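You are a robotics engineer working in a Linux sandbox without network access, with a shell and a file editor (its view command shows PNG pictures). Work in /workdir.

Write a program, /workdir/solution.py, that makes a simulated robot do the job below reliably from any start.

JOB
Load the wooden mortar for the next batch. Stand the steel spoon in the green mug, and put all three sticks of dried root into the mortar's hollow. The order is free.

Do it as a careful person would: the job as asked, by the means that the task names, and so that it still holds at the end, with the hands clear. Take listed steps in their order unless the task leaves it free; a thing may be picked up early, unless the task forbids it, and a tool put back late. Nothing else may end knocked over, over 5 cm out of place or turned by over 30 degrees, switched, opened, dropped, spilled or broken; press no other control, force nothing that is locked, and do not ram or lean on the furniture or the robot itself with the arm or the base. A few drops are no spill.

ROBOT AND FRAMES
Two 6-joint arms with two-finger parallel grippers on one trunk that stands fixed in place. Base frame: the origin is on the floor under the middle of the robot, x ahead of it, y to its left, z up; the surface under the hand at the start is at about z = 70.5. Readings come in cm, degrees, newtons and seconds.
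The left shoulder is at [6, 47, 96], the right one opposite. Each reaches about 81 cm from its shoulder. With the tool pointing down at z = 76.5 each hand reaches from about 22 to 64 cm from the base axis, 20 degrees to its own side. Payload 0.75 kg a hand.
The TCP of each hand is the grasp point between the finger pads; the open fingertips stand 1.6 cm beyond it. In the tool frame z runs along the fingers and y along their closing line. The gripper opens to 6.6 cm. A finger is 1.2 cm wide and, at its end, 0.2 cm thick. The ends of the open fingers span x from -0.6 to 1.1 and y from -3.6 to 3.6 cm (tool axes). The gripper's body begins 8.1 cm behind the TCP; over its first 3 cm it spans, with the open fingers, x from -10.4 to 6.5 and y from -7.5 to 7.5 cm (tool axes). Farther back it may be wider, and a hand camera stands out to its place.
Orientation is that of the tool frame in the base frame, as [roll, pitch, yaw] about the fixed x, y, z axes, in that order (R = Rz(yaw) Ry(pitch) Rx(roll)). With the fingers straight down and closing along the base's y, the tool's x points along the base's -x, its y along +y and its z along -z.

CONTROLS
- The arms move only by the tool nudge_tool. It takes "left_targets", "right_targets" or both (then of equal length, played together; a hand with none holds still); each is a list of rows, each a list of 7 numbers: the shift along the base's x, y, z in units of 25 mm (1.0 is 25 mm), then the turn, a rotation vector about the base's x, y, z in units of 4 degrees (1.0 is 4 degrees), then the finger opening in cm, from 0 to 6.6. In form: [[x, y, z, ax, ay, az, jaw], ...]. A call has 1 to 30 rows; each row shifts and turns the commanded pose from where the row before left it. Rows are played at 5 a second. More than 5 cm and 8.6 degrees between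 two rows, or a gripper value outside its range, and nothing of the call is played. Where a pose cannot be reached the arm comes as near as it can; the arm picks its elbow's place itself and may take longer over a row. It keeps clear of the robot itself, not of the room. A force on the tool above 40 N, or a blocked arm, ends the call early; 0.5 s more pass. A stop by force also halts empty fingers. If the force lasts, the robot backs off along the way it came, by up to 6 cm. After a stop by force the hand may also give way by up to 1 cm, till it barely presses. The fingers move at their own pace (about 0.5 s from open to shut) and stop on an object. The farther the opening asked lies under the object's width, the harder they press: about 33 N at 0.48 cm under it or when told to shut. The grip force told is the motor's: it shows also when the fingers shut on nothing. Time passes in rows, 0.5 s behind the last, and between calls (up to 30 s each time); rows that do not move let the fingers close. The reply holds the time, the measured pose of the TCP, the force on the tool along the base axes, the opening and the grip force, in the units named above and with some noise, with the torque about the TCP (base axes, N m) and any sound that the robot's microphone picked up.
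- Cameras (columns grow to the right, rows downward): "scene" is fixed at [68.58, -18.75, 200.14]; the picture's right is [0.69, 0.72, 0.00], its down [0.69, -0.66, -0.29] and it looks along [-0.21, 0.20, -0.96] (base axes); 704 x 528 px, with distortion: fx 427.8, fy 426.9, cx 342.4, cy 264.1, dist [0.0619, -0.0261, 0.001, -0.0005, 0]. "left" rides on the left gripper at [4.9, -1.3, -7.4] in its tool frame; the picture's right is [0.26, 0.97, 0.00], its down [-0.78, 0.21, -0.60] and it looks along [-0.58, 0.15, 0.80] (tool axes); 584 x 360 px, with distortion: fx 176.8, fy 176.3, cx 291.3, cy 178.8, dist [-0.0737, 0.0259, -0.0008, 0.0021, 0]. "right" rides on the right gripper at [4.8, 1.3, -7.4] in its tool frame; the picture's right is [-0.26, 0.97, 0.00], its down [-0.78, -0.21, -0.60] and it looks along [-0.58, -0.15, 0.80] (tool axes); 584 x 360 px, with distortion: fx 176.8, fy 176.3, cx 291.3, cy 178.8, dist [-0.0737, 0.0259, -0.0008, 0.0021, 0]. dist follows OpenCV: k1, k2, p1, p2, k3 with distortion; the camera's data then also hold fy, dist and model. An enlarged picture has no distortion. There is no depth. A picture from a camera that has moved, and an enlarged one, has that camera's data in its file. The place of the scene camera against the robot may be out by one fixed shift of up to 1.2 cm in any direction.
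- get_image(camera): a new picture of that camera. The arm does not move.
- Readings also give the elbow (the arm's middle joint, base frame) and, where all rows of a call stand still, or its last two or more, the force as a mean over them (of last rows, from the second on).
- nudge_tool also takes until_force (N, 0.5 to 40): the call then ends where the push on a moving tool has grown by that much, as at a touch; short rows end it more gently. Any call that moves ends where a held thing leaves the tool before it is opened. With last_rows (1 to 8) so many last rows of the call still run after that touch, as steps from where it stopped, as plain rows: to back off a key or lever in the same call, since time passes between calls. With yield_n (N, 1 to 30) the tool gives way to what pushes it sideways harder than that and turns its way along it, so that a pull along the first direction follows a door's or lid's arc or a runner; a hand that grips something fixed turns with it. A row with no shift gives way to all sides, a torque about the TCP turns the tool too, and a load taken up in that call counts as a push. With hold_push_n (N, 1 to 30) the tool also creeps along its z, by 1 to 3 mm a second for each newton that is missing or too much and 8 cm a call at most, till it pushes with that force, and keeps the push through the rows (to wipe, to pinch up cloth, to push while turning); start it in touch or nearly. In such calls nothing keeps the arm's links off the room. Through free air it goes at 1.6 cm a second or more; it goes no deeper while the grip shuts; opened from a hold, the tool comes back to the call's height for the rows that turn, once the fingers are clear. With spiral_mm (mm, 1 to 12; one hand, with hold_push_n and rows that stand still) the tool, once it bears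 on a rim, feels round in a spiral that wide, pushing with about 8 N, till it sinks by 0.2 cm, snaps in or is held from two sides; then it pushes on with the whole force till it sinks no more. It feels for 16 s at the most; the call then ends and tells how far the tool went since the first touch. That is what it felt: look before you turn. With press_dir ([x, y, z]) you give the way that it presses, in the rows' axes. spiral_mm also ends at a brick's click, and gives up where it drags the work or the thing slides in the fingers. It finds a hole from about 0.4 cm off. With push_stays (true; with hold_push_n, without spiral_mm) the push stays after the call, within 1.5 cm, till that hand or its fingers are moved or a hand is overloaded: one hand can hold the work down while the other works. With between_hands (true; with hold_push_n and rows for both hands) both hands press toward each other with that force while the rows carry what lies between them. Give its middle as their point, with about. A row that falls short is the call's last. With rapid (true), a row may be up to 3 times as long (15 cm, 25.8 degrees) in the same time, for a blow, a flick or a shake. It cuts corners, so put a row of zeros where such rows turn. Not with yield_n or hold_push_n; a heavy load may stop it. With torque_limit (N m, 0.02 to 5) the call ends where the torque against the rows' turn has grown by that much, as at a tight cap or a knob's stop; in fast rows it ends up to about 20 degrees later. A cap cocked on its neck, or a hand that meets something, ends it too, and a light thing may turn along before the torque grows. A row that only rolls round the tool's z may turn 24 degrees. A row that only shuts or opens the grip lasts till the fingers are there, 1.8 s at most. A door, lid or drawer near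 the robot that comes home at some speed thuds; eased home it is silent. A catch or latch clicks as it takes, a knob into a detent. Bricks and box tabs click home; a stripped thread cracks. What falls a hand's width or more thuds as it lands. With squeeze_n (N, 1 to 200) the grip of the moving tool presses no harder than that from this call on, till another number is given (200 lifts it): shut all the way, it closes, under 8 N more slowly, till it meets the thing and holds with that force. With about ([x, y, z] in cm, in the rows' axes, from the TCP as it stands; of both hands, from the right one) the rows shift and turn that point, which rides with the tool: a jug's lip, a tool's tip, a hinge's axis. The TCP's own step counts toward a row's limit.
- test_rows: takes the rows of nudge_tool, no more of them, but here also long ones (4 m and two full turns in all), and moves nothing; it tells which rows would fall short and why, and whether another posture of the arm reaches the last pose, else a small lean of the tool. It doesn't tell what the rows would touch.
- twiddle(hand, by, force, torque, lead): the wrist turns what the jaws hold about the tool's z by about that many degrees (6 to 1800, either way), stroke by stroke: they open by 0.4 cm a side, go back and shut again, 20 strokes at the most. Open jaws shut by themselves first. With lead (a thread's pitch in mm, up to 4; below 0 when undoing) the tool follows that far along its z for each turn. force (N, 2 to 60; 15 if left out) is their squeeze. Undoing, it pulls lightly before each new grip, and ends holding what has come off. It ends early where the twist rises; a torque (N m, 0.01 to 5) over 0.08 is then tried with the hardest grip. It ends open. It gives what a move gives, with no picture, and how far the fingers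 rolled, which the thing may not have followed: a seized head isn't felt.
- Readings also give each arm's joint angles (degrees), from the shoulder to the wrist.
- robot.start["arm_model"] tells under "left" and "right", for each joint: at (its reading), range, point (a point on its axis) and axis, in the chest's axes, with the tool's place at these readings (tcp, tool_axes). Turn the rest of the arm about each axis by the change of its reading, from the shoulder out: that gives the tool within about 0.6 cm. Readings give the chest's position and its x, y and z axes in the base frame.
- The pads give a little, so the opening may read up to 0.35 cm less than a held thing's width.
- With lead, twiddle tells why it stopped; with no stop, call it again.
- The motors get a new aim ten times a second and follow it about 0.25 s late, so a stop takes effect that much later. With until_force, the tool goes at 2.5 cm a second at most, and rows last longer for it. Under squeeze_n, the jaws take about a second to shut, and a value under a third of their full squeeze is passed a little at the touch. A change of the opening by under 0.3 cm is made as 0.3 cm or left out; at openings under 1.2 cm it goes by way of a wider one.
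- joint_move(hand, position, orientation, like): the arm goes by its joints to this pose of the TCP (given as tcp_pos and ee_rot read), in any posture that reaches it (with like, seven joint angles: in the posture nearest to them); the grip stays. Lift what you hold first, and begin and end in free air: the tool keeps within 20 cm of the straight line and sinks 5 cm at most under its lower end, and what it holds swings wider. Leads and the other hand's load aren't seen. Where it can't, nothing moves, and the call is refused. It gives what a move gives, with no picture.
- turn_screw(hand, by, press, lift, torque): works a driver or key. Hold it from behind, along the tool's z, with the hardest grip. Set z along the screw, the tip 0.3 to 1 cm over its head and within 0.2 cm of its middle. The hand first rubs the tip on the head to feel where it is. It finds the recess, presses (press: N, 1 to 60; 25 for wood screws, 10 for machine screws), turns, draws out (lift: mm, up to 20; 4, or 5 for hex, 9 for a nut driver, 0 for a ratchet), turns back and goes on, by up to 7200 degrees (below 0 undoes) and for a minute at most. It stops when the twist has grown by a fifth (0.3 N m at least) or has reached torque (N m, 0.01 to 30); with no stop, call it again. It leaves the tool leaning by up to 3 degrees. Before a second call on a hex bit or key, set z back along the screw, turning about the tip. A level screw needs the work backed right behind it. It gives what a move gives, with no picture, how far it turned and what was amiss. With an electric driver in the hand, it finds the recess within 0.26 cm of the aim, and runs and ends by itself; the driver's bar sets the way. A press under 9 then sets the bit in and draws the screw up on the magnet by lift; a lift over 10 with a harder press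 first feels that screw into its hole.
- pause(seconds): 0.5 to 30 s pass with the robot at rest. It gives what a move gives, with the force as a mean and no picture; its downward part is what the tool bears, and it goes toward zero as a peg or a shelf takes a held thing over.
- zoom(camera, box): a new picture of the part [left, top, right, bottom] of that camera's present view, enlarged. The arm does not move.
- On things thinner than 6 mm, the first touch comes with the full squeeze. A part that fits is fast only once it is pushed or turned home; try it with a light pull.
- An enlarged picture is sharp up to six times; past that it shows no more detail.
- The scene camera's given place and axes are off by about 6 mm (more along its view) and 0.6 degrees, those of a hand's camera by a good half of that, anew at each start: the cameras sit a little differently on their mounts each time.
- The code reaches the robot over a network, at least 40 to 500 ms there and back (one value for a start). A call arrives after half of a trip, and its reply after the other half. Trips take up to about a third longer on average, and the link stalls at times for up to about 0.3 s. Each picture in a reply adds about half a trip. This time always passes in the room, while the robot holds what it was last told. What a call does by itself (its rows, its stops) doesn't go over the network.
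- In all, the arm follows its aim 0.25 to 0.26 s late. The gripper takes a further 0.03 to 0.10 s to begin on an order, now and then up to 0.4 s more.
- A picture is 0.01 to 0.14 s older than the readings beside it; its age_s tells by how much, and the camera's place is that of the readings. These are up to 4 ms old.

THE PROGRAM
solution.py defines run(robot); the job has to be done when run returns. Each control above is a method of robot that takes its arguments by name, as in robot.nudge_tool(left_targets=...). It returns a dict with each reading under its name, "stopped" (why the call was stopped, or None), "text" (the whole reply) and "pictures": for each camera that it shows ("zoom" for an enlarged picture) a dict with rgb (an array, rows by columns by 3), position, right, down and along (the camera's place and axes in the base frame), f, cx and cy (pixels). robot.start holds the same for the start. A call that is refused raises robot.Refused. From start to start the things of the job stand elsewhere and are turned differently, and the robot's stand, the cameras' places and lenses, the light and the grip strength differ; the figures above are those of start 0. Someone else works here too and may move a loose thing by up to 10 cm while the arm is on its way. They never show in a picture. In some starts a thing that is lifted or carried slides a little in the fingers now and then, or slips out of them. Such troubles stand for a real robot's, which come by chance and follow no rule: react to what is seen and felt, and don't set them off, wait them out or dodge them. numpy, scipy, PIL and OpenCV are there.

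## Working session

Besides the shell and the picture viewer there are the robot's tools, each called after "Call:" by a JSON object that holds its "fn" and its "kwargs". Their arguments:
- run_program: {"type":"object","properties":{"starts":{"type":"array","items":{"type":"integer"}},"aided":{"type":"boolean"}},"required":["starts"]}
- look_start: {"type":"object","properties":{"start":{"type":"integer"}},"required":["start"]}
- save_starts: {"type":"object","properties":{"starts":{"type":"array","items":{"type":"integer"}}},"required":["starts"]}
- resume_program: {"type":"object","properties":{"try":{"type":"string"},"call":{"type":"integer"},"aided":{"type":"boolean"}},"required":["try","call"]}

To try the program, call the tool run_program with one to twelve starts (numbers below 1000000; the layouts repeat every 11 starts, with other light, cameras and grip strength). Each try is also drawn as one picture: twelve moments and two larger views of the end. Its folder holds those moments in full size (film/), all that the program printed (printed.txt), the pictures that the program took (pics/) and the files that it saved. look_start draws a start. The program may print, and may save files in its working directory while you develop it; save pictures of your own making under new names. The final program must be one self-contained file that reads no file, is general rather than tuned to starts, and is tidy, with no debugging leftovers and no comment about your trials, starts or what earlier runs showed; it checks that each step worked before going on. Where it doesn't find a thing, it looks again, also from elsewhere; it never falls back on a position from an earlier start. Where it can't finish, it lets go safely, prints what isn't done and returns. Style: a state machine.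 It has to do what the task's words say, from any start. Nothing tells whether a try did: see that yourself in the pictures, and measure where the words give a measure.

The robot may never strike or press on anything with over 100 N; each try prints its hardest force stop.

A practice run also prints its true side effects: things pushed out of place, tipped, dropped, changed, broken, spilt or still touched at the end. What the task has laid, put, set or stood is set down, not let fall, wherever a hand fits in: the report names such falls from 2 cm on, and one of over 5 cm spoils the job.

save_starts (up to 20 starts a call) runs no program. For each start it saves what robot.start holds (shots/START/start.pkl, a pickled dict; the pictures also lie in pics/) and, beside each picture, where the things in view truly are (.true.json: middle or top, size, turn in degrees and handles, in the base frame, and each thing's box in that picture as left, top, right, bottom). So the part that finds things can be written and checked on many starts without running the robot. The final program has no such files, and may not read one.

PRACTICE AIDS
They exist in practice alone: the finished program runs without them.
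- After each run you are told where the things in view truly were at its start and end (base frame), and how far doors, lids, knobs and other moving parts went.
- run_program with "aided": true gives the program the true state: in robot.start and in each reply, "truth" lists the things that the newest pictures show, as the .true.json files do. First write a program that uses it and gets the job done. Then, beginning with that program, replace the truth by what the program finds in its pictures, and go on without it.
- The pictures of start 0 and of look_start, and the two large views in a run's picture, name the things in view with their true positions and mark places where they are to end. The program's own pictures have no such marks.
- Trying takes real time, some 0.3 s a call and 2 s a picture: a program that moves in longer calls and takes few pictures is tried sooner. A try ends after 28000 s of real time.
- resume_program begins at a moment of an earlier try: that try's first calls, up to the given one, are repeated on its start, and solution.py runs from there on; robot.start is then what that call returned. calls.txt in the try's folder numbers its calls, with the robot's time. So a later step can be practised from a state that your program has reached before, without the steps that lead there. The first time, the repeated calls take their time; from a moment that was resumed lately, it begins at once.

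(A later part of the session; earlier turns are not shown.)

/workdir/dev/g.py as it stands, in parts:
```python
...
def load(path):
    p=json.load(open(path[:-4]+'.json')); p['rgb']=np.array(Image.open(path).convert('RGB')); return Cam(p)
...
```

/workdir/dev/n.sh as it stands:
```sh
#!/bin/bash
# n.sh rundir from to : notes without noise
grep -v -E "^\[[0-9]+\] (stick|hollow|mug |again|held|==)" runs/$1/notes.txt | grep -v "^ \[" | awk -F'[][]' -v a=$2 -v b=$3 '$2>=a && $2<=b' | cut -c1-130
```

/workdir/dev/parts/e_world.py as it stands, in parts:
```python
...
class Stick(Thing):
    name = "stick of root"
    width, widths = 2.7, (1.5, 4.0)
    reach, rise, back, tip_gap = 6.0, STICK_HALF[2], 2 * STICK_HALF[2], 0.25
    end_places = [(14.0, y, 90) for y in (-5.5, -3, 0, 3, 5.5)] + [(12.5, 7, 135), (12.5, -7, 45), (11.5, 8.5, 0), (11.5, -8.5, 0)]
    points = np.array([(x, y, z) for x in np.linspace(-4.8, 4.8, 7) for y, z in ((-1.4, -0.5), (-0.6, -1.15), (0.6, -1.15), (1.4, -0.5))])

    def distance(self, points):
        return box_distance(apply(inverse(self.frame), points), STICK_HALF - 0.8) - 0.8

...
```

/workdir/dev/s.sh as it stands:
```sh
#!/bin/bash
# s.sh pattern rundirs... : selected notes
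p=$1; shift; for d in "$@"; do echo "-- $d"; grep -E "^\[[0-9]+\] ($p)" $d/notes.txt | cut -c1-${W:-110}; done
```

Call:
{"fn": "run_program", "kwargs": {"starts": [64,65,66,67,68,69,70,71], "aided": true}}

```text
start 64: the program ran to its end; ended at 375 s after 215 calls; force stops 0; side effects: none; picture: runs/025_start64/film.png
truly, at the start (base frame, cm): steel spoon middle [34.6, -19.0, 83.8], turned -173.0 degrees; mug middle [37.6, -43.2, 75.2], turned -93.0 degrees; phone stand middle [76.9, 64.0, 89.5], turned 70.0 degrees; stick of dried root middle [39.1, 27.8, 71.6], turned 36.0 degrees; wooden mortar middle [43.0, -8.6, 76.7], turned -173.0 degrees; stick of dried root middle [47.1, 19.0, 71.7], turned -90.0 degrees; stick of dried root middle [48.9, 34.9, 71.6], turned -86.0 degrees
truly, at the end (base frame, cm): steel spoon middle [38.0, -44.7, 79.3], turned 99.0 degrees; mug middle [37.6, -43.2, 75.2], turned -93.0 degrees; phone stand middle [76.9, 64.0, 89.5], turned 70.0 degrees; stick of dried root middle [42.9, -8.2, 76.2], turned -58.0 degrees; wooden mortar middle [43.0, -8.6, 76.7], turned -173.0 degrees; stick of dried root middle [39.4, -9.8, 77.2], turned 109.0 degrees; stick of dried root middle [46.1, -8.9, 77.0], turned -78.0 degrees; blue pail middle [68.3, 40.3, 80.4], turned -90.0 degrees; white dosing cup middle [73.2, 36.4, 74.1], turned -90.0 degrees
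truly, parts that move: bristles of the flat brush turns from -45 (shut) to 45 (open) degrees: 1.3 at the start, 1.3 to 1.3 on the way, 1.3 at the end
lower: dropped on purpose
Done.

start 65: the program ran to its end; ended at 427 s after 217 calls; force stops 0; side effects: none; picture: runs/025_start65/film.png
truly, at the start (base frame, cm): steel spoon middle [44.2, -14.2, 83.8], turned -88.0 degrees; mug middle [34.3, -44.0, 75.2], turned -65.0 degrees; phone stand middle [88.2, 56.9, 89.5], turned -143.0 degrees; stick of dried root middle [30.0, 23.2, 71.6], turned 63.0 degrees; wooden mortar middle [34.5, -5.1, 76.7], turned -88.0 degrees; stick of dried root middle [44.1, 25.0, 71.7], turned -75.0 degrees; stick of dried root middle [38.6, 33.3, 71.6], turned 1.0 degrees
truly, at the end (base frame, cm): steel spoon middle [33.5, -45.1, 78.7], turned 91.0 degrees; mug middle [34.3, -44.0, 75.2], turned -65.0 degrees; phone stand middle [88.2, 56.9, 89.5], turned -143.0 degrees; stick of dried root middle [32.7, -4.9, 76.6], turned -68.0 degrees; wooden mortar middle [34.5, -5.1, 76.7], turned -88.0 degrees; stick of dried root middle [35.2, -4.9, 76.2], turned 111.0 degrees; stick of dried root middle [31.3, -7.7, 77.7], turned -49.0 degrees; blue pail middle [63.3, 45.3, 80.4], turned -90.0 degrees; white dosing cup middle [68.2, 41.4, 74.1], turned -90.0 degrees
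truly, parts that move: bristles of the flat brush turns from -45 (shut) to 45 (open) degrees: 1.3 at the start, 1.3 to 1.3 on the way, 1.3 at the end
carry: dropped on purpose
carry: stopped in row 1 (left hand): the held thing left the tool; the commanded pose is now the measured one
Done.

start 66: the program ran to its end; ended at 392 s after 224 calls; force stops 0; side effects: none; picture: runs/025_start66/film.png
truly, at the start (base frame, cm): steel spoon middle [42.7, -24.2, 83.8], turned -102.0 degrees; mug middle [40.3, -49.7, 75.2], turned -86.0 degrees; phone stand middle [77.0, 61.4, 89.5], turned 22.0 degrees; stick of dried root middle [28.7, 18.5, 71.6], turned -77.0 degrees; wooden mortar middle [35.5, -13.0, 76.7], turned -102.0 degrees; stick of dried root middle [42.1, 19.0, 71.7], turned -90.0 degrees; stick of dried root middle [38.3, 44.4, 71.6], turned -150.0 degrees
truly, at the end (base frame, cm): steel spoon middle [40.2, -50.6, 78.7], turned 89.0 degrees; mug middle [40.3, -49.7, 75.2], turned -86.0 degrees; phone stand middle [77.0, 61.4, 89.5], turned 22.0 degrees; stick of dried root middle [35.7, -11.4, 78.0], turned 109.0 degrees; wooden mortar middle [35.5, -13.0, 76.7], turned -102.0 degrees; stick of dried root middle [35.8, -13.4, 76.1], turned -132.0 degrees; stick of dried root middle [32.4, -12.1, 78.0], turned 103.0 degrees; blue pail middle [63.3, 40.3, 80.4], turned -90.0 degrees; white dosing cup middle [68.2, 36.4, 74.1], turned -90.0 degrees
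truly, parts that move: bristles of the flat brush turns from -45 (shut) to 45 (open) degrees: 1.3 at the start, 1.3 to 1.3 on the way, 1.3 at the end
carry: dropped on purpose
grasp: stopped in row 5 (left hand): the held thing left the tool; the commanded pose is now the measured one
Done.

start 67: the program ran to its end; ended at 421 s after 218 calls; force stops 0; side effects: none; picture: runs/025_start67/film.png
truly, at the start (base frame, cm): steel spoon middle [43.3, -22.1, 83.8], turned -133.0 degrees; mug middle [38.7, -42.7, 75.2], turned -103.0 degrees; phone stand middle [83.9, 78.5, 89.5], turned -5.0 degrees; stick of dried root middle [37.6, 25.9, 71.6], turned 129.0 degrees; wooden mortar middle [42.9, -8.7, 76.7], turned -133.0 degrees; stick of dried root middle [47.3, 28.2, 71.7], turned 61.0 degrees; stick of dried root middle [39.3, 36.9, 71.6], turned -179.0 degrees
truly, at the end (base frame, cm): steel spoon middle [37.6, -38.8, 78.7], turned -55.0 degrees; mug middle [38.7, -42.7, 75.2], turned -103.0 degrees; phone stand middle [83.9, 78.5, 89.5], turned -5.0 degrees; stick of dried root middle [40.1, -8.1, 77.8], turned -49.0 degrees; wooden mortar middle [42.9, -8.7, 76.7], turned -133.0 degrees; stick of dried root middle [45.3, -8.3, 77.7], turned -62.0 degrees; stick of dried root middle [42.6, -8.8, 75.9], turned -131.0 degrees; blue pail middle [68.3, 45.3, 80.4], turned -90.0 degrees; white dosing cup middle [73.2, 41.4, 74.1], turned -90.0 degrees
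truly, parts that move: bristles of the flat brush turns from -45 (shut) to 45 (open) degrees: 1.3 at the start, 1.3 to 1.3 on the way, 1.3 at the end
carry: dropped on purpose
carry: stopped in row 9 (left hand): the held thing left the tool; the commanded pose is now the measured one
Done.

start 68: the program ran to its end; ended at 262 s after 166 calls; force stops 0; side effects: none; picture: runs/025_start68/film.png
truly, at the start (base frame, cm): steel spoon middle [33.5, -1.2, 83.8], turned 179.0 degrees; mug middle [41.6, -32.3, 75.2], turned 52.0 degrees; phone stand middle [78.2, 72.7, 89.5], turned -19.0 degrees; stick of dried root middle [32.5, 36.8, 71.6], turned 175.0 degrees; wooden mortar middle [43.1, 8.1, 76.7], turned 179.0 degrees; stick of dried root middle [35.8, 25.3, 71.7], turned -168.0 degrees; stick of dried root middle [44.0, 47.2, 71.6], turned 86.0 degrees
truly, at the end (base frame, cm): steel spoon middle [39.9, -31.1, 78.7], turned -77.0 degrees; mug middle [41.6, -32.3, 75.2], turned 52.0 degrees; phone stand middle [78.2, 72.7, 89.5], turned -19.0 degrees; stick of dried root middle [43.0, 8.1, 76.2], turned 134.0 degrees; wooden mortar middle [43.1, 8.1, 76.7], turned 179.0 degrees; stick of dried root middle [41.4, 4.6, 77.1], turned 152.0 degrees; stick of dried root middle [45.3, 9.3, 76.8], turned 134.0 degrees; blue pail middle [63.3, 45.3, 80.4], turned -90.0 degrees; white dosing cup middle [68.2, 41.4, 74.1], turned -90.0 degrees
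truly, parts that move: bristles of the flat brush turns from -45 (shut) to 45 (open) degrees: 1.3 at the start, 1.3 to 1.3 on the way, 1.3 at the end
lower: dropped on purpose
Done.

start 69: the program ran to its end; ended at 340 s after 164 calls; force stops 0; side effects: none; picture: runs/025_start69/film.png
truly, at the start (base frame, cm): steel spoon middle [51.1, 5.6, 83.8], turned 16.0 degrees; mug middle [41.3, -31.9, 75.2], turned -87.0 degrees; phone stand middle [94.8, 66.8, 89.5], turned 39.0 degrees; stick of dried root middle [44.1, 26.3, 71.6], turned -70.0 degrees; wooden mortar middle [44.4, -6.0, 76.7], turned 16.0 degrees; stick of dried root middle [50.8, 19.5, 71.7], turned 85.0 degrees; stick of dried root middle [44.7, 40.5, 71.6], turned -96.0 degrees
truly, at the end (base frame, cm): steel spoon middle [42.4, -27.7, 78.7], turned -117.0 degrees; mug middle [41.3, -31.9, 75.2], turned -86.0 degrees; phone stand middle [94.8, 66.8, 89.5], turned 39.0 degrees; stick of dried root middle [45.3, -3.6, 76.6], turned 141.0 degrees; wooden mortar middle [44.4, -6.0, 76.7], turned 16.0 degrees; stick of dried root middle [42.2, -7.8, 76.8], turned 142.0 degrees; stick of dried root middle [44.1, -5.7, 76.0], turned 141.0 degrees; blue pail middle [73.3, 40.3, 80.4], turned -90.0 degrees
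truly, parts that move: bristles of the flat brush turns from -45 (shut) to 45 (open) degrees: 1.3 at the start, 1.3 to 1.3 on the way, 1.3 at the end
lower: dropped on purpose
Done.

start 70: the program ran to its end; ended at 413 s after 204 calls; force stops 0; side effects: none; picture: runs/025_start70/film.png
truly, at the start (base frame, cm): steel spoon middle [51.3, -16.4, 83.8], turned -80.0 degrees; mug middle [46.6, -43.5, 75.2], turned 62.0 degrees; phone stand middle [81.0, 73.0, 89.5], turned -10.0 degrees; stick of dried root middle [38.8, 26.5, 71.6], turned 29.0 degrees; wooden mortar middle [40.4, -8.6, 76.7], turned -80.0 degrees; stick of dried root middle [47.0, 24.0, 71.7], turned -90.0 degrees; stick of dried root middle [43.3, 42.1, 71.6], turned 104.0 degrees
truly, at the end (base frame, cm): steel spoon middle [46.6, -48.4, 79.4], turned 99.0 degrees; mug middle [46.6, -43.5, 75.2], turned 62.0 degrees; phone stand middle [81.0, 73.0, 89.5], turned -10.0 degrees; stick of dried root middle [40.2, -8.4, 76.2], turned 117.0 degrees; wooden mortar middle [40.4, -8.6, 76.7], turned -80.0 degrees; stick of dried root middle [41.8, -10.8, 78.1], turned -79.0 degrees; stick of dried root middle [36.3, -5.8, 78.4], turned -113.0 degrees; blue pail middle [68.3, 45.3, 80.4], turned -90.0 degrees; white dosing cup middle [73.2, 41.4, 74.1], turned -90.0 degrees
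truly, parts that move: bristles of the flat brush turns from -45 (shut) to 45 (open) degrees: 1.3 at the start, 1.3 to 1.3 on the way, 1.3 at the end
carry: dropped on purpose
carry: the mortar is no longer where it was
Done.

start 71: the program ran to its end; ended at 510 s after 276 calls; force stops 1, the hardest at 40 N; side effects: none; picture: runs/025_start71/film.png
truly, at the start (base frame, cm): steel spoon middle [49.8, -13.6, 83.8], turned -8.0 degrees; mug middle [44.9, -51.3, 75.2], turned -141.0 degrees; phone stand middle [83.3, 66.4, 89.5], turned -21.0 degrees; stick of dried root middle [39.1, 14.6, 71.6], turned -53.0 degrees; wooden mortar middle [39.0, -21.4, 76.7], turned -9.0 degrees; stick of dried root middle [50.3, 14.1, 71.7], turned 89.0 degrees; stick of dried root middle [46.5, 27.3, 71.6], turned 70.0 degrees
truly, at the end (base frame, cm): steel spoon middle [46.2, -52.9, 78.8], turned 90.0 degrees; mug middle [44.9, -51.3, 75.2], turned -141.0 degrees; phone stand middle [83.3, 66.4, 89.5], turned -21.0 degrees; stick of dried root middle [40.7, -23.0, 76.5], turned 36.0 degrees; wooden mortar middle [39.0, -21.4, 76.7], turned -9.0 degrees; stick of dried root middle [38.6, -21.0, 76.1], turned 37.0 degrees; stick of dried root middle [36.8, -19.0, 76.9], turned -135.0 degrees; blue pail middle [68.3, 35.3, 80.4], turned -90.0 degrees; white dosing cup middle [73.2, 31.4, 74.1], turned -90.0 degrees
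truly, parts that move: bristles of the flat brush turns from -45 (shut) to 45 (open) degrees: 1.3 at the start, 1.3 to 1.3 on the way, 1.3 at the end
lower: dropped on purpose
grasp: stopped in row 4 (right hand): the held thing left the tool; the commanded pose is now the measured one
grasp: stopped in row 4 (left hand): the held thing left the tool; the commanded pose is now the measured one
Done.
```

```bash
cd /workdir; W=120 dev/s.sh "plan stick|TROUBLE|SABO|== rake|== lay|== search" runs/025_start{65,68,70,71} | sed 's/stick of root//; s/\(\.[0-9][0-9]\)[0-9]*/\1/g'; grep -c "== rake" runs/025*/notes.txt | tr '\n' ' '; grep -i "force\|fell\|fall" runs/025_start71/calls.txt | head
```

```text
-- runs/025_start65
[43] plan  [39.2  33.2  71.65] left False 1.04 [ 0.  0. -1.] None
[53] SABOTAGE 2.90 [37.99 16.54 86.93]
[55] TROUBLE dropped on purpose
[81] plan  [44.6  25.   71.65] left False 1.05 [-0.06  0.23 -0.97] None
[101] plan  [30.6  23.2  71.65] left False 1.05 [ 0.  0. -1.] None
[119] plan  [39.   16.   71.65] left False -3.84 [-0.04 -0.64 -0.77] (array([0.49, 6.98, 0.  ]
[123] == rake
[127] plan  [39.29 23.18 71.65] left False 2.60 [ 0.  0. -1.] None
[129] plan  [38.89 16.18 71.65] left False -3.22 [-0.04 -0.64 -0.77] (array([0.49, 6.98, 0.  
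[133] == rake
[137] plan  [39.38 22.97 71.65] left False 2.66 [-0.01 -0.17 -0.98] None
[147] TROUBLE stopped in row 1 (left hand): the held thing left the tool; the commanded pose is now the measured one
[173] plan  [38.6  23.   71.65] left False 2.76 [ 0.05 -0.17 -0.98] None
-- runs/025_start68
[44] plan  [44.4  46.8  71.65] left False 2.23 [ 0.19  0.22 -0.96] None
[49] plan  [38.2  46.8  71.65] left False 0.76 [ 0.  0. -1.] None
[51] plan  [35.4  49.2  71.65] left False 1.01 [ 0.01  0.24 -0.97] None
[62] SABOTAGE 0.60 [44.14 19.3  91.11]
[64] TROUBLE dropped on purpose
[87] plan  [33.   36.6  71.65] left False 0.75 [ 0.  0. -1.] None
[106] plan  [46.   29.6  71.65] left False 0.87 [ 0.16 -0.18 -0.97] None
[124] plan  [36.2  25.2  71.65] left False 2.78 [-0.17 -0.37 -0.91] None
-- runs/025_start70
[46] plan  [42.8  42.2  71.65] left False 2.13 [ 0.14 -0.54 -0.83] None
[56] SABOTAGE 2.11 [44.79 11.34 91.03]
[58] TROUBLE dropped on purpose
[81] plan  [38.4  26.4  71.65] left False 2.15 [-0.47 -0.3  -0.83] None
[100] plan  [46.6  24.2  71.65] left False 2.33 [ 0.01 -0.24 -0.97] None
[123] plan  [43.4  19.8  71.65] left False 2.95 [-0.03 -0.24 -0.97] None
[141] plan  [29.54  1.27 84.08] right False 1.90 [ 0.  0. -1.] None
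[159] plan  [31.12  2.45 84.16] right False 1.93 [ 0.  0. -1.] None
[170] TROUBLE the mortar is no longer where it was
-- runs/025_start71
[45] plan  [46.2  27.2  71.65] left True 1.28 [ 0.18  0.44 -0.88] None
[50] plan  [44.2  35.6  71.65] left True 1.28 [ 0.21  0.42 -0.88] None
[61] SABOTAGE 2.42 [32.83 -6.07 90.7 ]
[63] TROUBLE dropped on purpose
[86] plan  [49.8  13.8  71.65] left True 1.23 [-0.01 -0.41 -0.91] None
[104] plan  [ 25.84 -13.55  84.24] right False 0.61 [ 0.  0. -1.] None
[113] TROUBLE stopped in row 4 (right hand): the held thing left the tool; the commanded pose is now the measured one
[139] plan  [ 25.23 -13.3   84.15] right False 1.16 [ 0.04  0.24 -0.97] None
[159] plan  [38.8  14.6  71.65] left True 1.45 [-0.26  0.39 -0.88] None
[168] TROUBLE stopped in row 4 (left hand): the held thing left the tool; the commanded pose is now the measured one
[194] plan  [38.6  14.6  71.65] left True 1.81 [-0.14  0.2  -0.97] None
[214] plan  [ 25.89 -13.59  84.92] right False 1.29 [ 0.  0. -1.] None
[235] plan  [41.6  -1.2  71.65] right False 2.12 [ 0.21  0.13 -0.97] None
runs/025_start64/notes.txt:0 runs/025_start65/notes.txt:2 runs/025_start66/notes.txt:0 runs/025_start67/notes.txt:0 runs/025_start68/notes.txt:0 runs/025_start69/notes.txt:0 runs/025_start70/notes.txt:0 runs/025_start71/notes.txt:0 
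```

```bash
cd /workdir && python3 - <<'EOF'
import pickle
c=pickle.load(open('runs/025_start71/log.pkl','rb'))
for n,(name,kw,r) in enumerate(c):
    if r.get('stopped'): print(n,r['stopped'],r['left_ft_force'],r['right_ft_force'])
EOF
dev/n.sh 025_start65 119 137 | cut -c1-110;  awk -F'[][]' '$2>=167 && $2<=174' runs/025_start70/notes.txt | cut -c1-120
```

```text
113 stopped in row 4 (right hand): the held thing left the tool; the commanded pose is now the measured one [2.7, -1.1, 3.1] [2.1, 1.1, 1.1]
168 stopped in row 4 (left hand): the held thing left the tool; the commanded pose is now the measured one [8.8, -8.5, -1.0] [3.2, 0.3, 3.2]
222 stopped in row 1 (right hand): the force on the tool passed its limit at 40 N (the readings are from after the stop); the commanded pose is now the measured one [3.6, -0.3, 2.5] [0.3, -0.7, -0.3]
[119] still laid 0.4875917017741262
[119] plan stick of root [39.   16.   71.65] left False -3.844955412307492 [-0.04 -0.64 -0.77] (array([0.49, 6
[119] viewpoint 0.5846939338886711 [37.18 17.6  83.9 ] [-0.06 -0.25 -0.97]
[120] travel left [ 0.22 -0.   -1.03] [ 0.44 -0.49  0.37] 6.6
[121] seen [-0.   0.2  0. ] [0. 0. 0.]
[122] travel left [-0.11  0.1  -0.36] [0.42 0.46 0.28] 6.6
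[123] seen [-0.2  0.   0. ] [0. 0. 0.]
[124] straight left [ 0.26 -0.1   0.21] [ 0.4  -0.09  0.04] F [-10.7   6.6   7.3] 4.0
[125] straight left [-0.13  0.29 -0.48] [0.47 0.37 0.24] F [-10.6   5.   10.7] 4.0
[126] straight left [ 0.15 -0.17  0.55] [-0.75 -0.57 -0.19] F [ 11.7  -5.  -13.4] 4.0
[127] straight left [-0.15 -0.05  0.02] [ 0.01  0.4  -0.03] F [12.1 -6.3 -9.5] 4.0
[127] plan stick of root [39.29 23.18 71.65] left False 2.604728329665706 [ 0.  0. -1.] None
[127] viewpoint 0.6943490215240642 [40.91 24.35 88.05] [ 0.  0. -1.]
[128] travel left [-0.11 -0.03 -0.13] [ 0.31  1.06 -0.54] 6.6
[129] seen [-0.4 -7.   0. ] [0. 0. 0.]
[129] plan stick of root [38.89 16.18 71.65] left False -3.2279663464328707 [-0.04 -0.64 -0.77] (array([0.49, 
[129] viewpoint 1.382558476398168 [37.8 17.4 92. ] [ 0.  0. -1.]
[130] travel left [-0.05  0.    0.14] [-1.55  0.73  0.28] 6.6
[131] seen [-0.  -0.2  0. ] [0. 0. 0.]
[132] travel left [ 0.12  0.07 -0.31] [ 0.06 -0.15 -0.99] 6.6
[133] seen [-0.  0.  0.] [0. 0. 0.]
[134] straight left [ 0.18 -0.22  0.09] [-0.03 -0.4   0.28] F [-10.1   7.3   8.6] 4.0
[135] straight left [ 0.    0.15 -0.24] [ 0.04  0.12 -0.06] F [-9.1  6.9 10.4] 4.0
[136] straight left [-0.25  0.19  0.02] [ 0.13 -0.04  0.22] F [11.  -7.2 -9.7] 4.0
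[137] straight left [ 0.03 -0.14  0.3 ] [-0.23  0.17 -0.28] F [ 12.2  -5.6 -11.2] 4.0
[137] plan stick of root [39.38 22.97 71.65] left False 2.666764200736277 [-0.01 -0.17 -0.98] None
[137] viewpoint 1.1840657552817475 [39.64 25.77 80.29] [-0.01 -0.17 -0.98]
[167] width 1.91 [ -4.5 -10.    2.3] [ 0.24 -0.13  0.14]
[168] straight right [-0.06 -0.03  0.77] [ 0.53 -0.47 -0.1 ] F [-2.4 -1.6 -9.2] 1.91
[168] == carry
[168] goal 2.3364776936639795 [37.54 -5.51 79.29] [-0.   -0.01 -1.  ]
[168] viewpoint 6.710352220537749 [30.68  2.71 88.4 ] [-0.   -0.01 -1.  ]
[169] travel right [-0.11 -0.04 -0.2 ] [-0.1   0.11  0.13] 1.91
[170] hollow 0.44425965785007193 [40.53 -8.19 82.6 ]
[170] TROUBLE the mortar is no longer where it was
[170] == recover
[172] straight right [-0.09 -0.06  0.19] [-0.18  0.08 -0.11] F [-1.3 -1.9 -9.5] 1.91
[172] == carry
[172] goal 2.3364776936639795 [37.54 -5.51 79.29] [-0.   -0.01 -1.  ]
[172] viewpoint 7.572576326756522 [28.02  4.29 90.95] [-0.   -0.01 -1.  ]
[173] travel right [ 0.03  0.12 -0.85] [-0.4   0.3   0.05] 1.91
[174] hollow 0.7348790844557772 [40.14 -8.39 82.6 ]
[174] site moved [-0.17  0.32  0.  ]
[174] == lower
[174] goal 2.3357647371742662 [37.37 -5.19 79.29] [-0.   -0.01 -1.  ]
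```

```bash
cd /workdir && dev/n.sh 025_start71 214 226 | cut -c1-120; python3 - <<'EOF'
import pickle,numpy as np
c=pickle.load(open('/workdir/runs/025_start71/log.pkl','rb'))
for n in range(219,226):
    name,kw,r=c[n]
    if name=='nudge_tool': print(n,np.round(kw['right_targets'],2).tolist()[:3],r['right_tcp_pos'],r['right_grip_width'],r['right_ft_force'],r.get('text','')[-150:] if n==222 else '')
    else: print(n,[ (t['name'],t['centre'],t['yaw'],t['tilt']) for t in r['truth'] if 'stick' in t['name']])
EOF
```

```text
[214] straight left [-0.14  0.28 -0.27] [ 0.19 -0.03 -0.09] F [-0.1 -1.6 -7.6] 6.59
[214] plan stick of root [ 25.89 -13.59  84.92] right False 1.2940809049671997 [ 0.  0. -1.] None
[215] travel left [-0.36  0.23 -1.77] [ 3.53  0.9  -0.33] 6.59
[215] viewpoint 0.3974788255163068 [ 24.21 -11.28  97.06] [ 0.  0. -1.]
[216] travel right [0.19 0.38 0.17] [ 0.63  0.47 -0.05] 6.59
[217] seen [ 0.    0.4  -0.77] [ 0.49 -0.   -0.61]
[218] travel right [ 0.37  0.   -0.27] [-0.13  0.05 -0.19] 6.59
[219] seen [-0. -0.  0.] [0. 0. 0.]
[220] straight right [-0.06  0.04  0.02] [-0.24  0.11  0.13] F [1.3 3.1 5.4] 5.98
[221] straight right [-0.16 -0.07 -0.63] [-0.25  0.06 -0.33] F [ 2.6  2.5 21.7] 6.01
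[223] width 2.92 [2.4 1.7 0.8] [-0.04 -0.21 -0.65]
[224] straight right [0.03 0.16 0.31] [ 0.8  -0.33  0.06] F [-1.1 -0.7 -9.6] 2.92
[224] goal 0.6954649890693108 [ 39.87 -22.46  78.4 ] [ 0.01  0.01 -1.  ]
[224] viewpoint 6.0998531512432015 [31.63 -9.34 93.84] [ 0.01  0.01 -1.  ]
[225] travel right [-0.1  -0.18  0.35] [ 0.29  0.79 -0.16] 2.92
[226] site moved [-0.33 -0.15  0.  ]
[226] goal 0.6952549146060187 [ 39.54 -22.6   78.4 ] [ 0.01  0.01 -1.  ]
219 [('stick of dried root', [26.1, -13.2, 84.1], 79.0, 0), ('stick of dried root', [38.5, -21.4, 76.2], 37.0, 4), ('stick of dried root', [41.8, -1.0, 71.5], -150.0, 165)]
220 [[0.06, -0.0, -0.27, -0.01, -0.01, -0.01, 6.0], [0.05, -0.01, -0.28, -0.02, -0.0, -0.02, 6.0], [0.05, -0.01, -0.28, -0.02, -0.0, -0.02, 6.0]] [25.79, -14.08, 86.28] 5.98 [1.3, 3.1, 5.4] 
221 [[-0.04, 0.03, -0.21, -0.02, -0.01, 0.04, 6.0], [-0.02, 0.0, -0.22, -0.02, 0.0, -0.01, 6.0], [-0.01, -0.0, -0.22, -0.02, 0.0, 0.0, 6.0]] [25.9, -13.98, 84.73] 6.01 [2.6, 2.5, 21.7] 
222 [[0.0, 0.0, 0.0, 0.0, 0.0, 0.0, 0.0], [0.0, 0.0, 0.0, 0.0, 0.0, 0.0, 0.0], [0.0, 0.0, 0.0, 0.0, 0.0, 0.0, 0.0]] [25.88, -13.88, 84.75] 4.14 [0.3, -0.7, -0.3]  row 1 (right hand): the force on the tool passed its limit at 40 N (the readings are from after the stop); the commanded pose is now the measured one
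223 [[0.0, 0.0, 0.0, 0.0, 0.0, 0.0, 0.0], [0.0, 0.0, 0.0, 0.0, 0.0, 0.0, 0.0], [0.0, 0.0, 0.0, 0.0, 0.0, 0.0, 0.0]] [25.79, -13.83, 84.75] 2.92 [2.4, 1.7, 0.8] 
224 [[0.07, 0.11, 0.62, 0.22, -0.14, -0.0, 0.0], [0.01, -0.01, 0.32, 0.0, -0.01, 0.0, 0.0], [0.0, -0.01, 0.32, 0.01, 0.0, -0.0, 0.0]] [25.72, -13.97, 88.44] 2.92 [-1.1, -0.7, -9.6] 
225 [[-0.01, 0.01, -0.01, -0.01, 0.0, 0.01, 0.0], [0.25, 0.16, -0.22, -0.36, 0.26, -1.37, 0.0], [0.3, 0.24, 0.27, 0.01, 0.01, -1.36, 0.0]] [31.75, -8.92, 93.51] 2.92 [-10.2, -15.2, -4.5] 
```

```bash
cd /workdir && python3 - <<'EOF'
import pickle,glob,numpy as np
out=[]
for d in sorted(glob.glob('runs/0[12][0-9]_*')):
    if int(d[5:8])<19: continue
    c=pickle.load(open(d+'/log.pkl','rb'))
    for n,(name,kw,r) in enumerate(c):
        if name!='nudge_tool': continue
        for a in('left','right'):
            rows=kw.get(a+'_targets')
            if rows and rows[0][6]==0 and not any(rows[0][:6]) and c[n-1][2].get(a+'_grip_width',0)>1.2 and c[n-1][0]=='nudge_tool' and c[n-1][1].get(a+'_targets',[[0]*7])[-1][6]>0:
                out.append((d[5:],n,c[n-1][2][a+'_ft_force'][2],r[a+'_ft_force'][2],r[a+'_grip_width'],r['stopped'] and r['stopped'][25:70]))
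for kind,S in(('spoon',[o for o in out if o[4]<1.5]),('stick',[o for o in out if o[4]>=1.5])):
    print(kind,len(S),np.percentile([o[2] for o in S],[50,90,97,100]),np.percentile([o[3] for o in S],[50,90,97,100]))
for o in out:
    if o[2]>17 or o[5]: print(o)
EOF
```

```text
spoon 90 [10.75  14.51  16.632 23.1  ] [ 9.65  13.02  15.494 20.9  ]
stick 187 [ 7.    8.68 12.9  21.7 ] [ 6.3    9.1   11.436 18.4  ]
('019_start46', 158, 18.5, 16.8, 0.7, None)
('019_start53', 68, 23.1, 20.9, 0.83, None)
('025_start66', 142, 18.1, 18.4, 2.97, None)
('025_start71', 222, 21.7, -0.3, 4.14, 'and): the force on the tool passed its limit ')
```

```bash
cd /workdir && cp -r dev/parts dev/parts_v12 && cat > final.sh <<'EOF'
#!/bin/bash
cd /workdir; cat dev/parts/*.py | grep -v -E '^\s*dbg\(' > solution.py; python3 -m py_compile solution.py && wc -l solution.py; grep -n "dbg" solution.py
EOF
chmod +x final.sh; ./final.sh; awk 'length>120' solution.py | wc -l; awk 'length>130' solution.py | wc -l; cat dev/parts/c_view.py
```

```text
1656 solution.py
25
2


# ----------------------------------------------------------------------------------- cameras

# Cross sections of a finger in the tool's axes: z, lowest and highest x, inner and outer y beyond half the opening.
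FINGER_SECTIONS = np.array([(1.6, -0.3, 1.0, 0.0, 0.25), (-3.6, -2.0, 2.0, 0.5, 2.1), (-5.2, -2.75, 2.75, 0.6, 2.55),
                            (-7.8, -2.0, 2.0, 0.6, 2.7)])
FINGER = np.array([[(x, y, z) for x in (low, high) for y in (inner, outer)] for z, low, high, inner, outer in FINGER_SECTIONS])
FINGERTIP_EDGE = np.array([(1.47, 1.58, -1.5), (0.92, 0.0, 1.6), (-0.11, 0.0, 1.6), (-1.2, 0.3, -1.5)])
FINGERTIP = np.array([0.4, 0.0, 1.0])


class View:
    """One picture of a hand camera, with the camera's pose corrected by the arm's calibration."""

    def __init__(self, picture, arm):
        self.rgb = np.ascontiguousarray(picture["rgb"], dtype=np.uint8)
        self.size = self.rgb.shape[1::-1]
        self.focal = np.array([picture["f"], picture.get("fy", picture["f"])], float)
        self.centre = np.array([picture["cx"], picture["cy"]], float)
        self.distortion = np.array(picture.get("dist", np.zeros(5)), float)
        u, _, vt = np.linalg.svd(np.array([picture["right"], picture["down"], picture["along"]], float).T)
        self.reading = pose(picture["position"], u @ vt)
        self.arm, self.angles = arm, arm.angles
        self.tool, self.width, self.load = inverse(self.reading) @ arm.reading, arm.width, arm.load
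        self.edge_maps = {}
        self.place()

    def placed(self, offset, mount):
        return self.arm.correction(self.angles, offset) @ self.reading @ mount

    def place(self):
        self.frame = self.placed(self.arm.offset, self.arm.mount)
        self.free = self.beside_hand(self.width, self.load)
        self.eye = self.frame[:3, 3]

    def pixels(self, local):
        """Pixel positions of points given in the camera's axes."""
        depth = np.maximum(local[..., 2], 1e-3)
        x, y = np.clip(local[..., 0] / depth, -6, 6), np.clip(local[..., 1] / depth, -6, 6)
        k1, k2, p1, p2, k3 = self.distortion
        r2 = np.minimum(x * x + y * y, 5.0)
        gain = 1 + r2 * (k1 + r2 * (k2 + r2 * k3))
        return np.stack([x * gain + 2 * p1 * x * y + p2 * (r2 + 2 * x * x),
                         y * gain + 2 * p2 * x * y + p1 * (r2 + 2 * y * y)], -1) * self.focal + self.centre

    def project(self, points):
        local = (points - self.eye) @ self.frame[:3, :3]
        return np.where(local[..., 2:] > 1.0, self.pixels(local), -1000.0)

    def directions(self, pixels):
        """Lines of sight of pixels in the camera's axes, with a depth of 1."""
        matrix = np.array([[self.focal[0], 0, self.centre[0]], [0, self.focal[1], self.centre[1]], [0, 0, 1]])
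        flat = cv2.undistortPointsIter(np.asarray(pixels, float).reshape(-1, 1, 2), matrix, self.distortion,
                                       None, None, (3, 40, 1e-6)).reshape(-1, 2)
        return np.column_stack([flat, np.ones(len(flat))])

    def edges(self, blur):
        if blur not in self.edge_maps:
            found = edges(self.rgb, self.free)
            self.edge_maps[blur] = cv2.GaussianBlur(np.dstack([found.real, found.imag]).astype(np.float32), (0, 0), blur)
        return self.edge_maps[blur]

    def unmasked(self):
        """A copy in which the fingers, and what is in front of them, count as well."""
        view = copy.copy(self)
        view.free, view.edge_maps = np.ones_like(self.free), {}
        return view

    def beside_hand(self, width, load):
        """Mask of the pixels that the fingers and their load leave free."""
        parts = [(FINGER[k:k + 2].reshape(-1, 3) + [0, width / 2, 0]) * [1, side, 1]
                 for side in (-1, 1) for k in range(len(FINGER) - 1)]
        if load:
            parts.append(apply(inverse(load[1]), np.vstack([load[0].points * [1.1, 1.2, side] for side in (-1, 1)])))
        mask = np.ones(self.size[::-1], np.uint8)
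        for corners in parts:
            grown = (corners[:, None] + 0.25 * np.vstack([np.eye(3), -np.eye(3)])).reshape(-1, 3)
            cv2.fillConvexPoly(mask, cv2.convexHull(self.pixels_of_hand(grown).astype(np.int32)), 0)
        return mask

    def pixels_of_hand(self, points):
        """Pixel positions of points given in the tool's axes."""
        return self.pixels(apply(inverse(self.arm.mount) @ self.tool, points))

    def colours(self):
        """The picture with its colour cast taken out. Glare that is yellow all the same gets back its lost warmth."""
        rgb = self.rgb * self.arm.white
        glare = np.interp(self.rgb[..., :2].min(-1), [175, 180, 245], [0.0, 0.88, 0.97])
        yellow = rgb[..., 2] < glare * rgb[..., 1]
        rgb[yellow] = rgb[yellow][:, 1:2] * np.array([1.2, 1.05, 0.8], np.float32)
        return rgb


def keypoints(view):
    grey = cv2.createCLAHE(2.0, (6, 4)).apply(cv2.cvtColor(view.rgb, cv2.COLOR_RGB2GRAY))
    mask = cv2.erode(view.free, np.ones((9, 9), np.uint8))
    points, looks = cv2.SIFT_create(1200, contrastThreshold=0.012, enable_precise_upscale=True).detectAndCompute(grey, mask)
    if len(points) < 20:
        return None
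    return view.directions([point.pt for point in points]), np.sqrt(looks / looks.sum(1, keepdims=True))


def matches(first, second):
    """Lines of sight in two pictures that show the same points."""
    similar = first[1] @ second[1].T
    best = np.argpartition(-similar, 1, axis=1)[:, :2]
    distance = np.sqrt(np.maximum(2 - 2 * np.take_along_axis(similar, best, 1), 0))
    good = distance[:, 0] < 0.75 * distance[:, 1]
    a, b = first[0][good], second[0][best[good, 0]]
    if len(a) < 15:
        return None
    _, inliers = cv2.findEssentialMat(a[:, :2].copy(), b[:, :2].copy(), np.eye(3), cv2.RANSAC, 0.999, 0.006)
    if inliers is None or inliers.sum() < 12:
        return None
    keep = np.flatnonzero(inliers)
    keep = keep[np.linspace(0, len(keep) - 1, min(len(keep), 120)).astype(int)]
    return unit(a[keep]), unit(b[keep])


def fingertips(views):
    """Where the camera that took the pictures sees the middle between its fingertips, in its own axes."""
    view = views[0].unmasked()
    view.rgb = 100 + np.max([each.rgb for each in views], axis=0) / 8
    view.frame, view.eye = np.eye(4), np.zeros(3)
    outline = Outline([(FINGERTIP_EDGE + [0, view.width / 2, 0]) * [1, side, 1] for side in (-1, 1)], 0.25)
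    fits = [fit_outline(outline, view.tool @ pose((x, y, 0)), [view], (0.2, 0.2, 0.3, 0, 0, 0))
            for x in (-0.5, 0.0, 0.5) for y in (-0.5, 0.0, 0.5)]
    return apply(max(fits, key=lambda fit: fit[0])[1], FINGERTIP)


def calibrate(arms, views):
    """Find the joints' offsets and the cameras' mounts under which the pictures agree.

    Lines of sight of the same point have to meet, those of the table have to meet at its height,
    and the fingertips have to be where they are seen.
    Returns the share of the matches that agree in the end.
    """
    found = [keypoints(view) for view in views]
    pairs = [(i, j, matches(found[i], found[j])) for i, j in itertools.combinations(range(len(views)), 2)
             if found[i] and found[j]]
    pairs = [pair for pair in pairs if pair[2]]
    if len(pairs) < len(views):
        return 0.0
    first, second = (np.concatenate([[pair[k]] * len(pair[2][0]) for pair in pairs]) for k in (0, 1))
    sight = [np.vstack([pair[2][k] for pair in pairs]) for k in (0, 1)]
    own = {arm: [view for view in views if view.arm is arm] for arm in arms}
    tips = {arm: (fingertips(own[arm]), apply(own[arm][0].tool, FINGERTIP)) for arm in arms}
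    spread = np.tile([1.5, 0.4, 0.4, 3.0, 2.0, 2.0, 0.35, 0.35, 0.35, 0.3, 0.3, 0.3], len(arms))

    def unpack(x):
        return {arm: (part[:6], pose(part[6:9], turn_of(part[9:])))
                for arm, part in zip(arms, (x * spread).reshape(-1, 12))}

    def meet(x):
        """Angle by which each two lines of sight miss, where they meet, and how sharp its height is."""
        guess = unpack(x)
        frames = np.array([view.placed(*guess[view.arm]) for view in views])
        a, b = (np.einsum("nij,nj->ni", frames[k, :3, :3], rays) for k, rays in zip((first, second), sight))
        base = frames[second, :3, 3] - frames[first, :3, 3]
        across_a, across_b = np.cross(base, a), np.cross(base, b)
        miss = (across_a * b).sum(1) / np.sqrt((across_a**2 + across_b**2).sum(1) + 1e-6)
        normal = np.cross(a, b)
        sine = np.maximum(norm(normal), 1e-4)
        far = (across_b * normal).sum(1) / sine**2
        return miss, frames[first, :3, 3] + a * far[:, None], np.abs(far * a[:, 2]) / sine + 1.0

    def residuals(x, weight, on_table):
        miss, point, blur = meet(x)
        astray = [(apply(mount, tips[arm][0]) - tips[arm][1]) * [30, 30, 12] for arm, (_, mount) in unpack(x).items()]
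        return np.concatenate([miss * weight, (point[:, 2] - TABLE) / blur * on_table, *astray, x])

    x = np.zeros(len(spread))
    for tolerance, band in ((0.03, 0), (0.012, 0), (0.006, 0), (0.003, 0), (0.003, 2.0), (0.002, 1.0),
                            (0.002, 0.5), (0.002, 0.3), (0.002, 0.3), (0.002, 0.3)):
        miss, point, blur = meet(x)
        weight = 120.0 / (1 + (miss / tolerance)**2)
        height = point[:, 2] - TABLE
        near = (blur < 200) & (np.abs(height) < 3) & (point[:, 0] > 25) & (point[:, 0] < 90) & (np.abs(point[:, 1]) < 60)
        on_table = weight * near / (1 + (height / band)**2) if band else 0.0
        now = residuals(x, weight, on_table)
        slopes = np.column_stack([(residuals(x + 1e-3 * step, weight, on_table) - now) / 1e-3 for step in np.eye(len(x))])
        x = x - np.linalg.solve(slopes.T @ slopes, slopes.T @ now)
    for arm, (offset, mount) in unpack(x).items():
        arm.offset, arm.mount = offset, mount
    for view in views:
        view.place()
    return float(np.mean(np.abs(meet(x)[0]) < 0.004))
```

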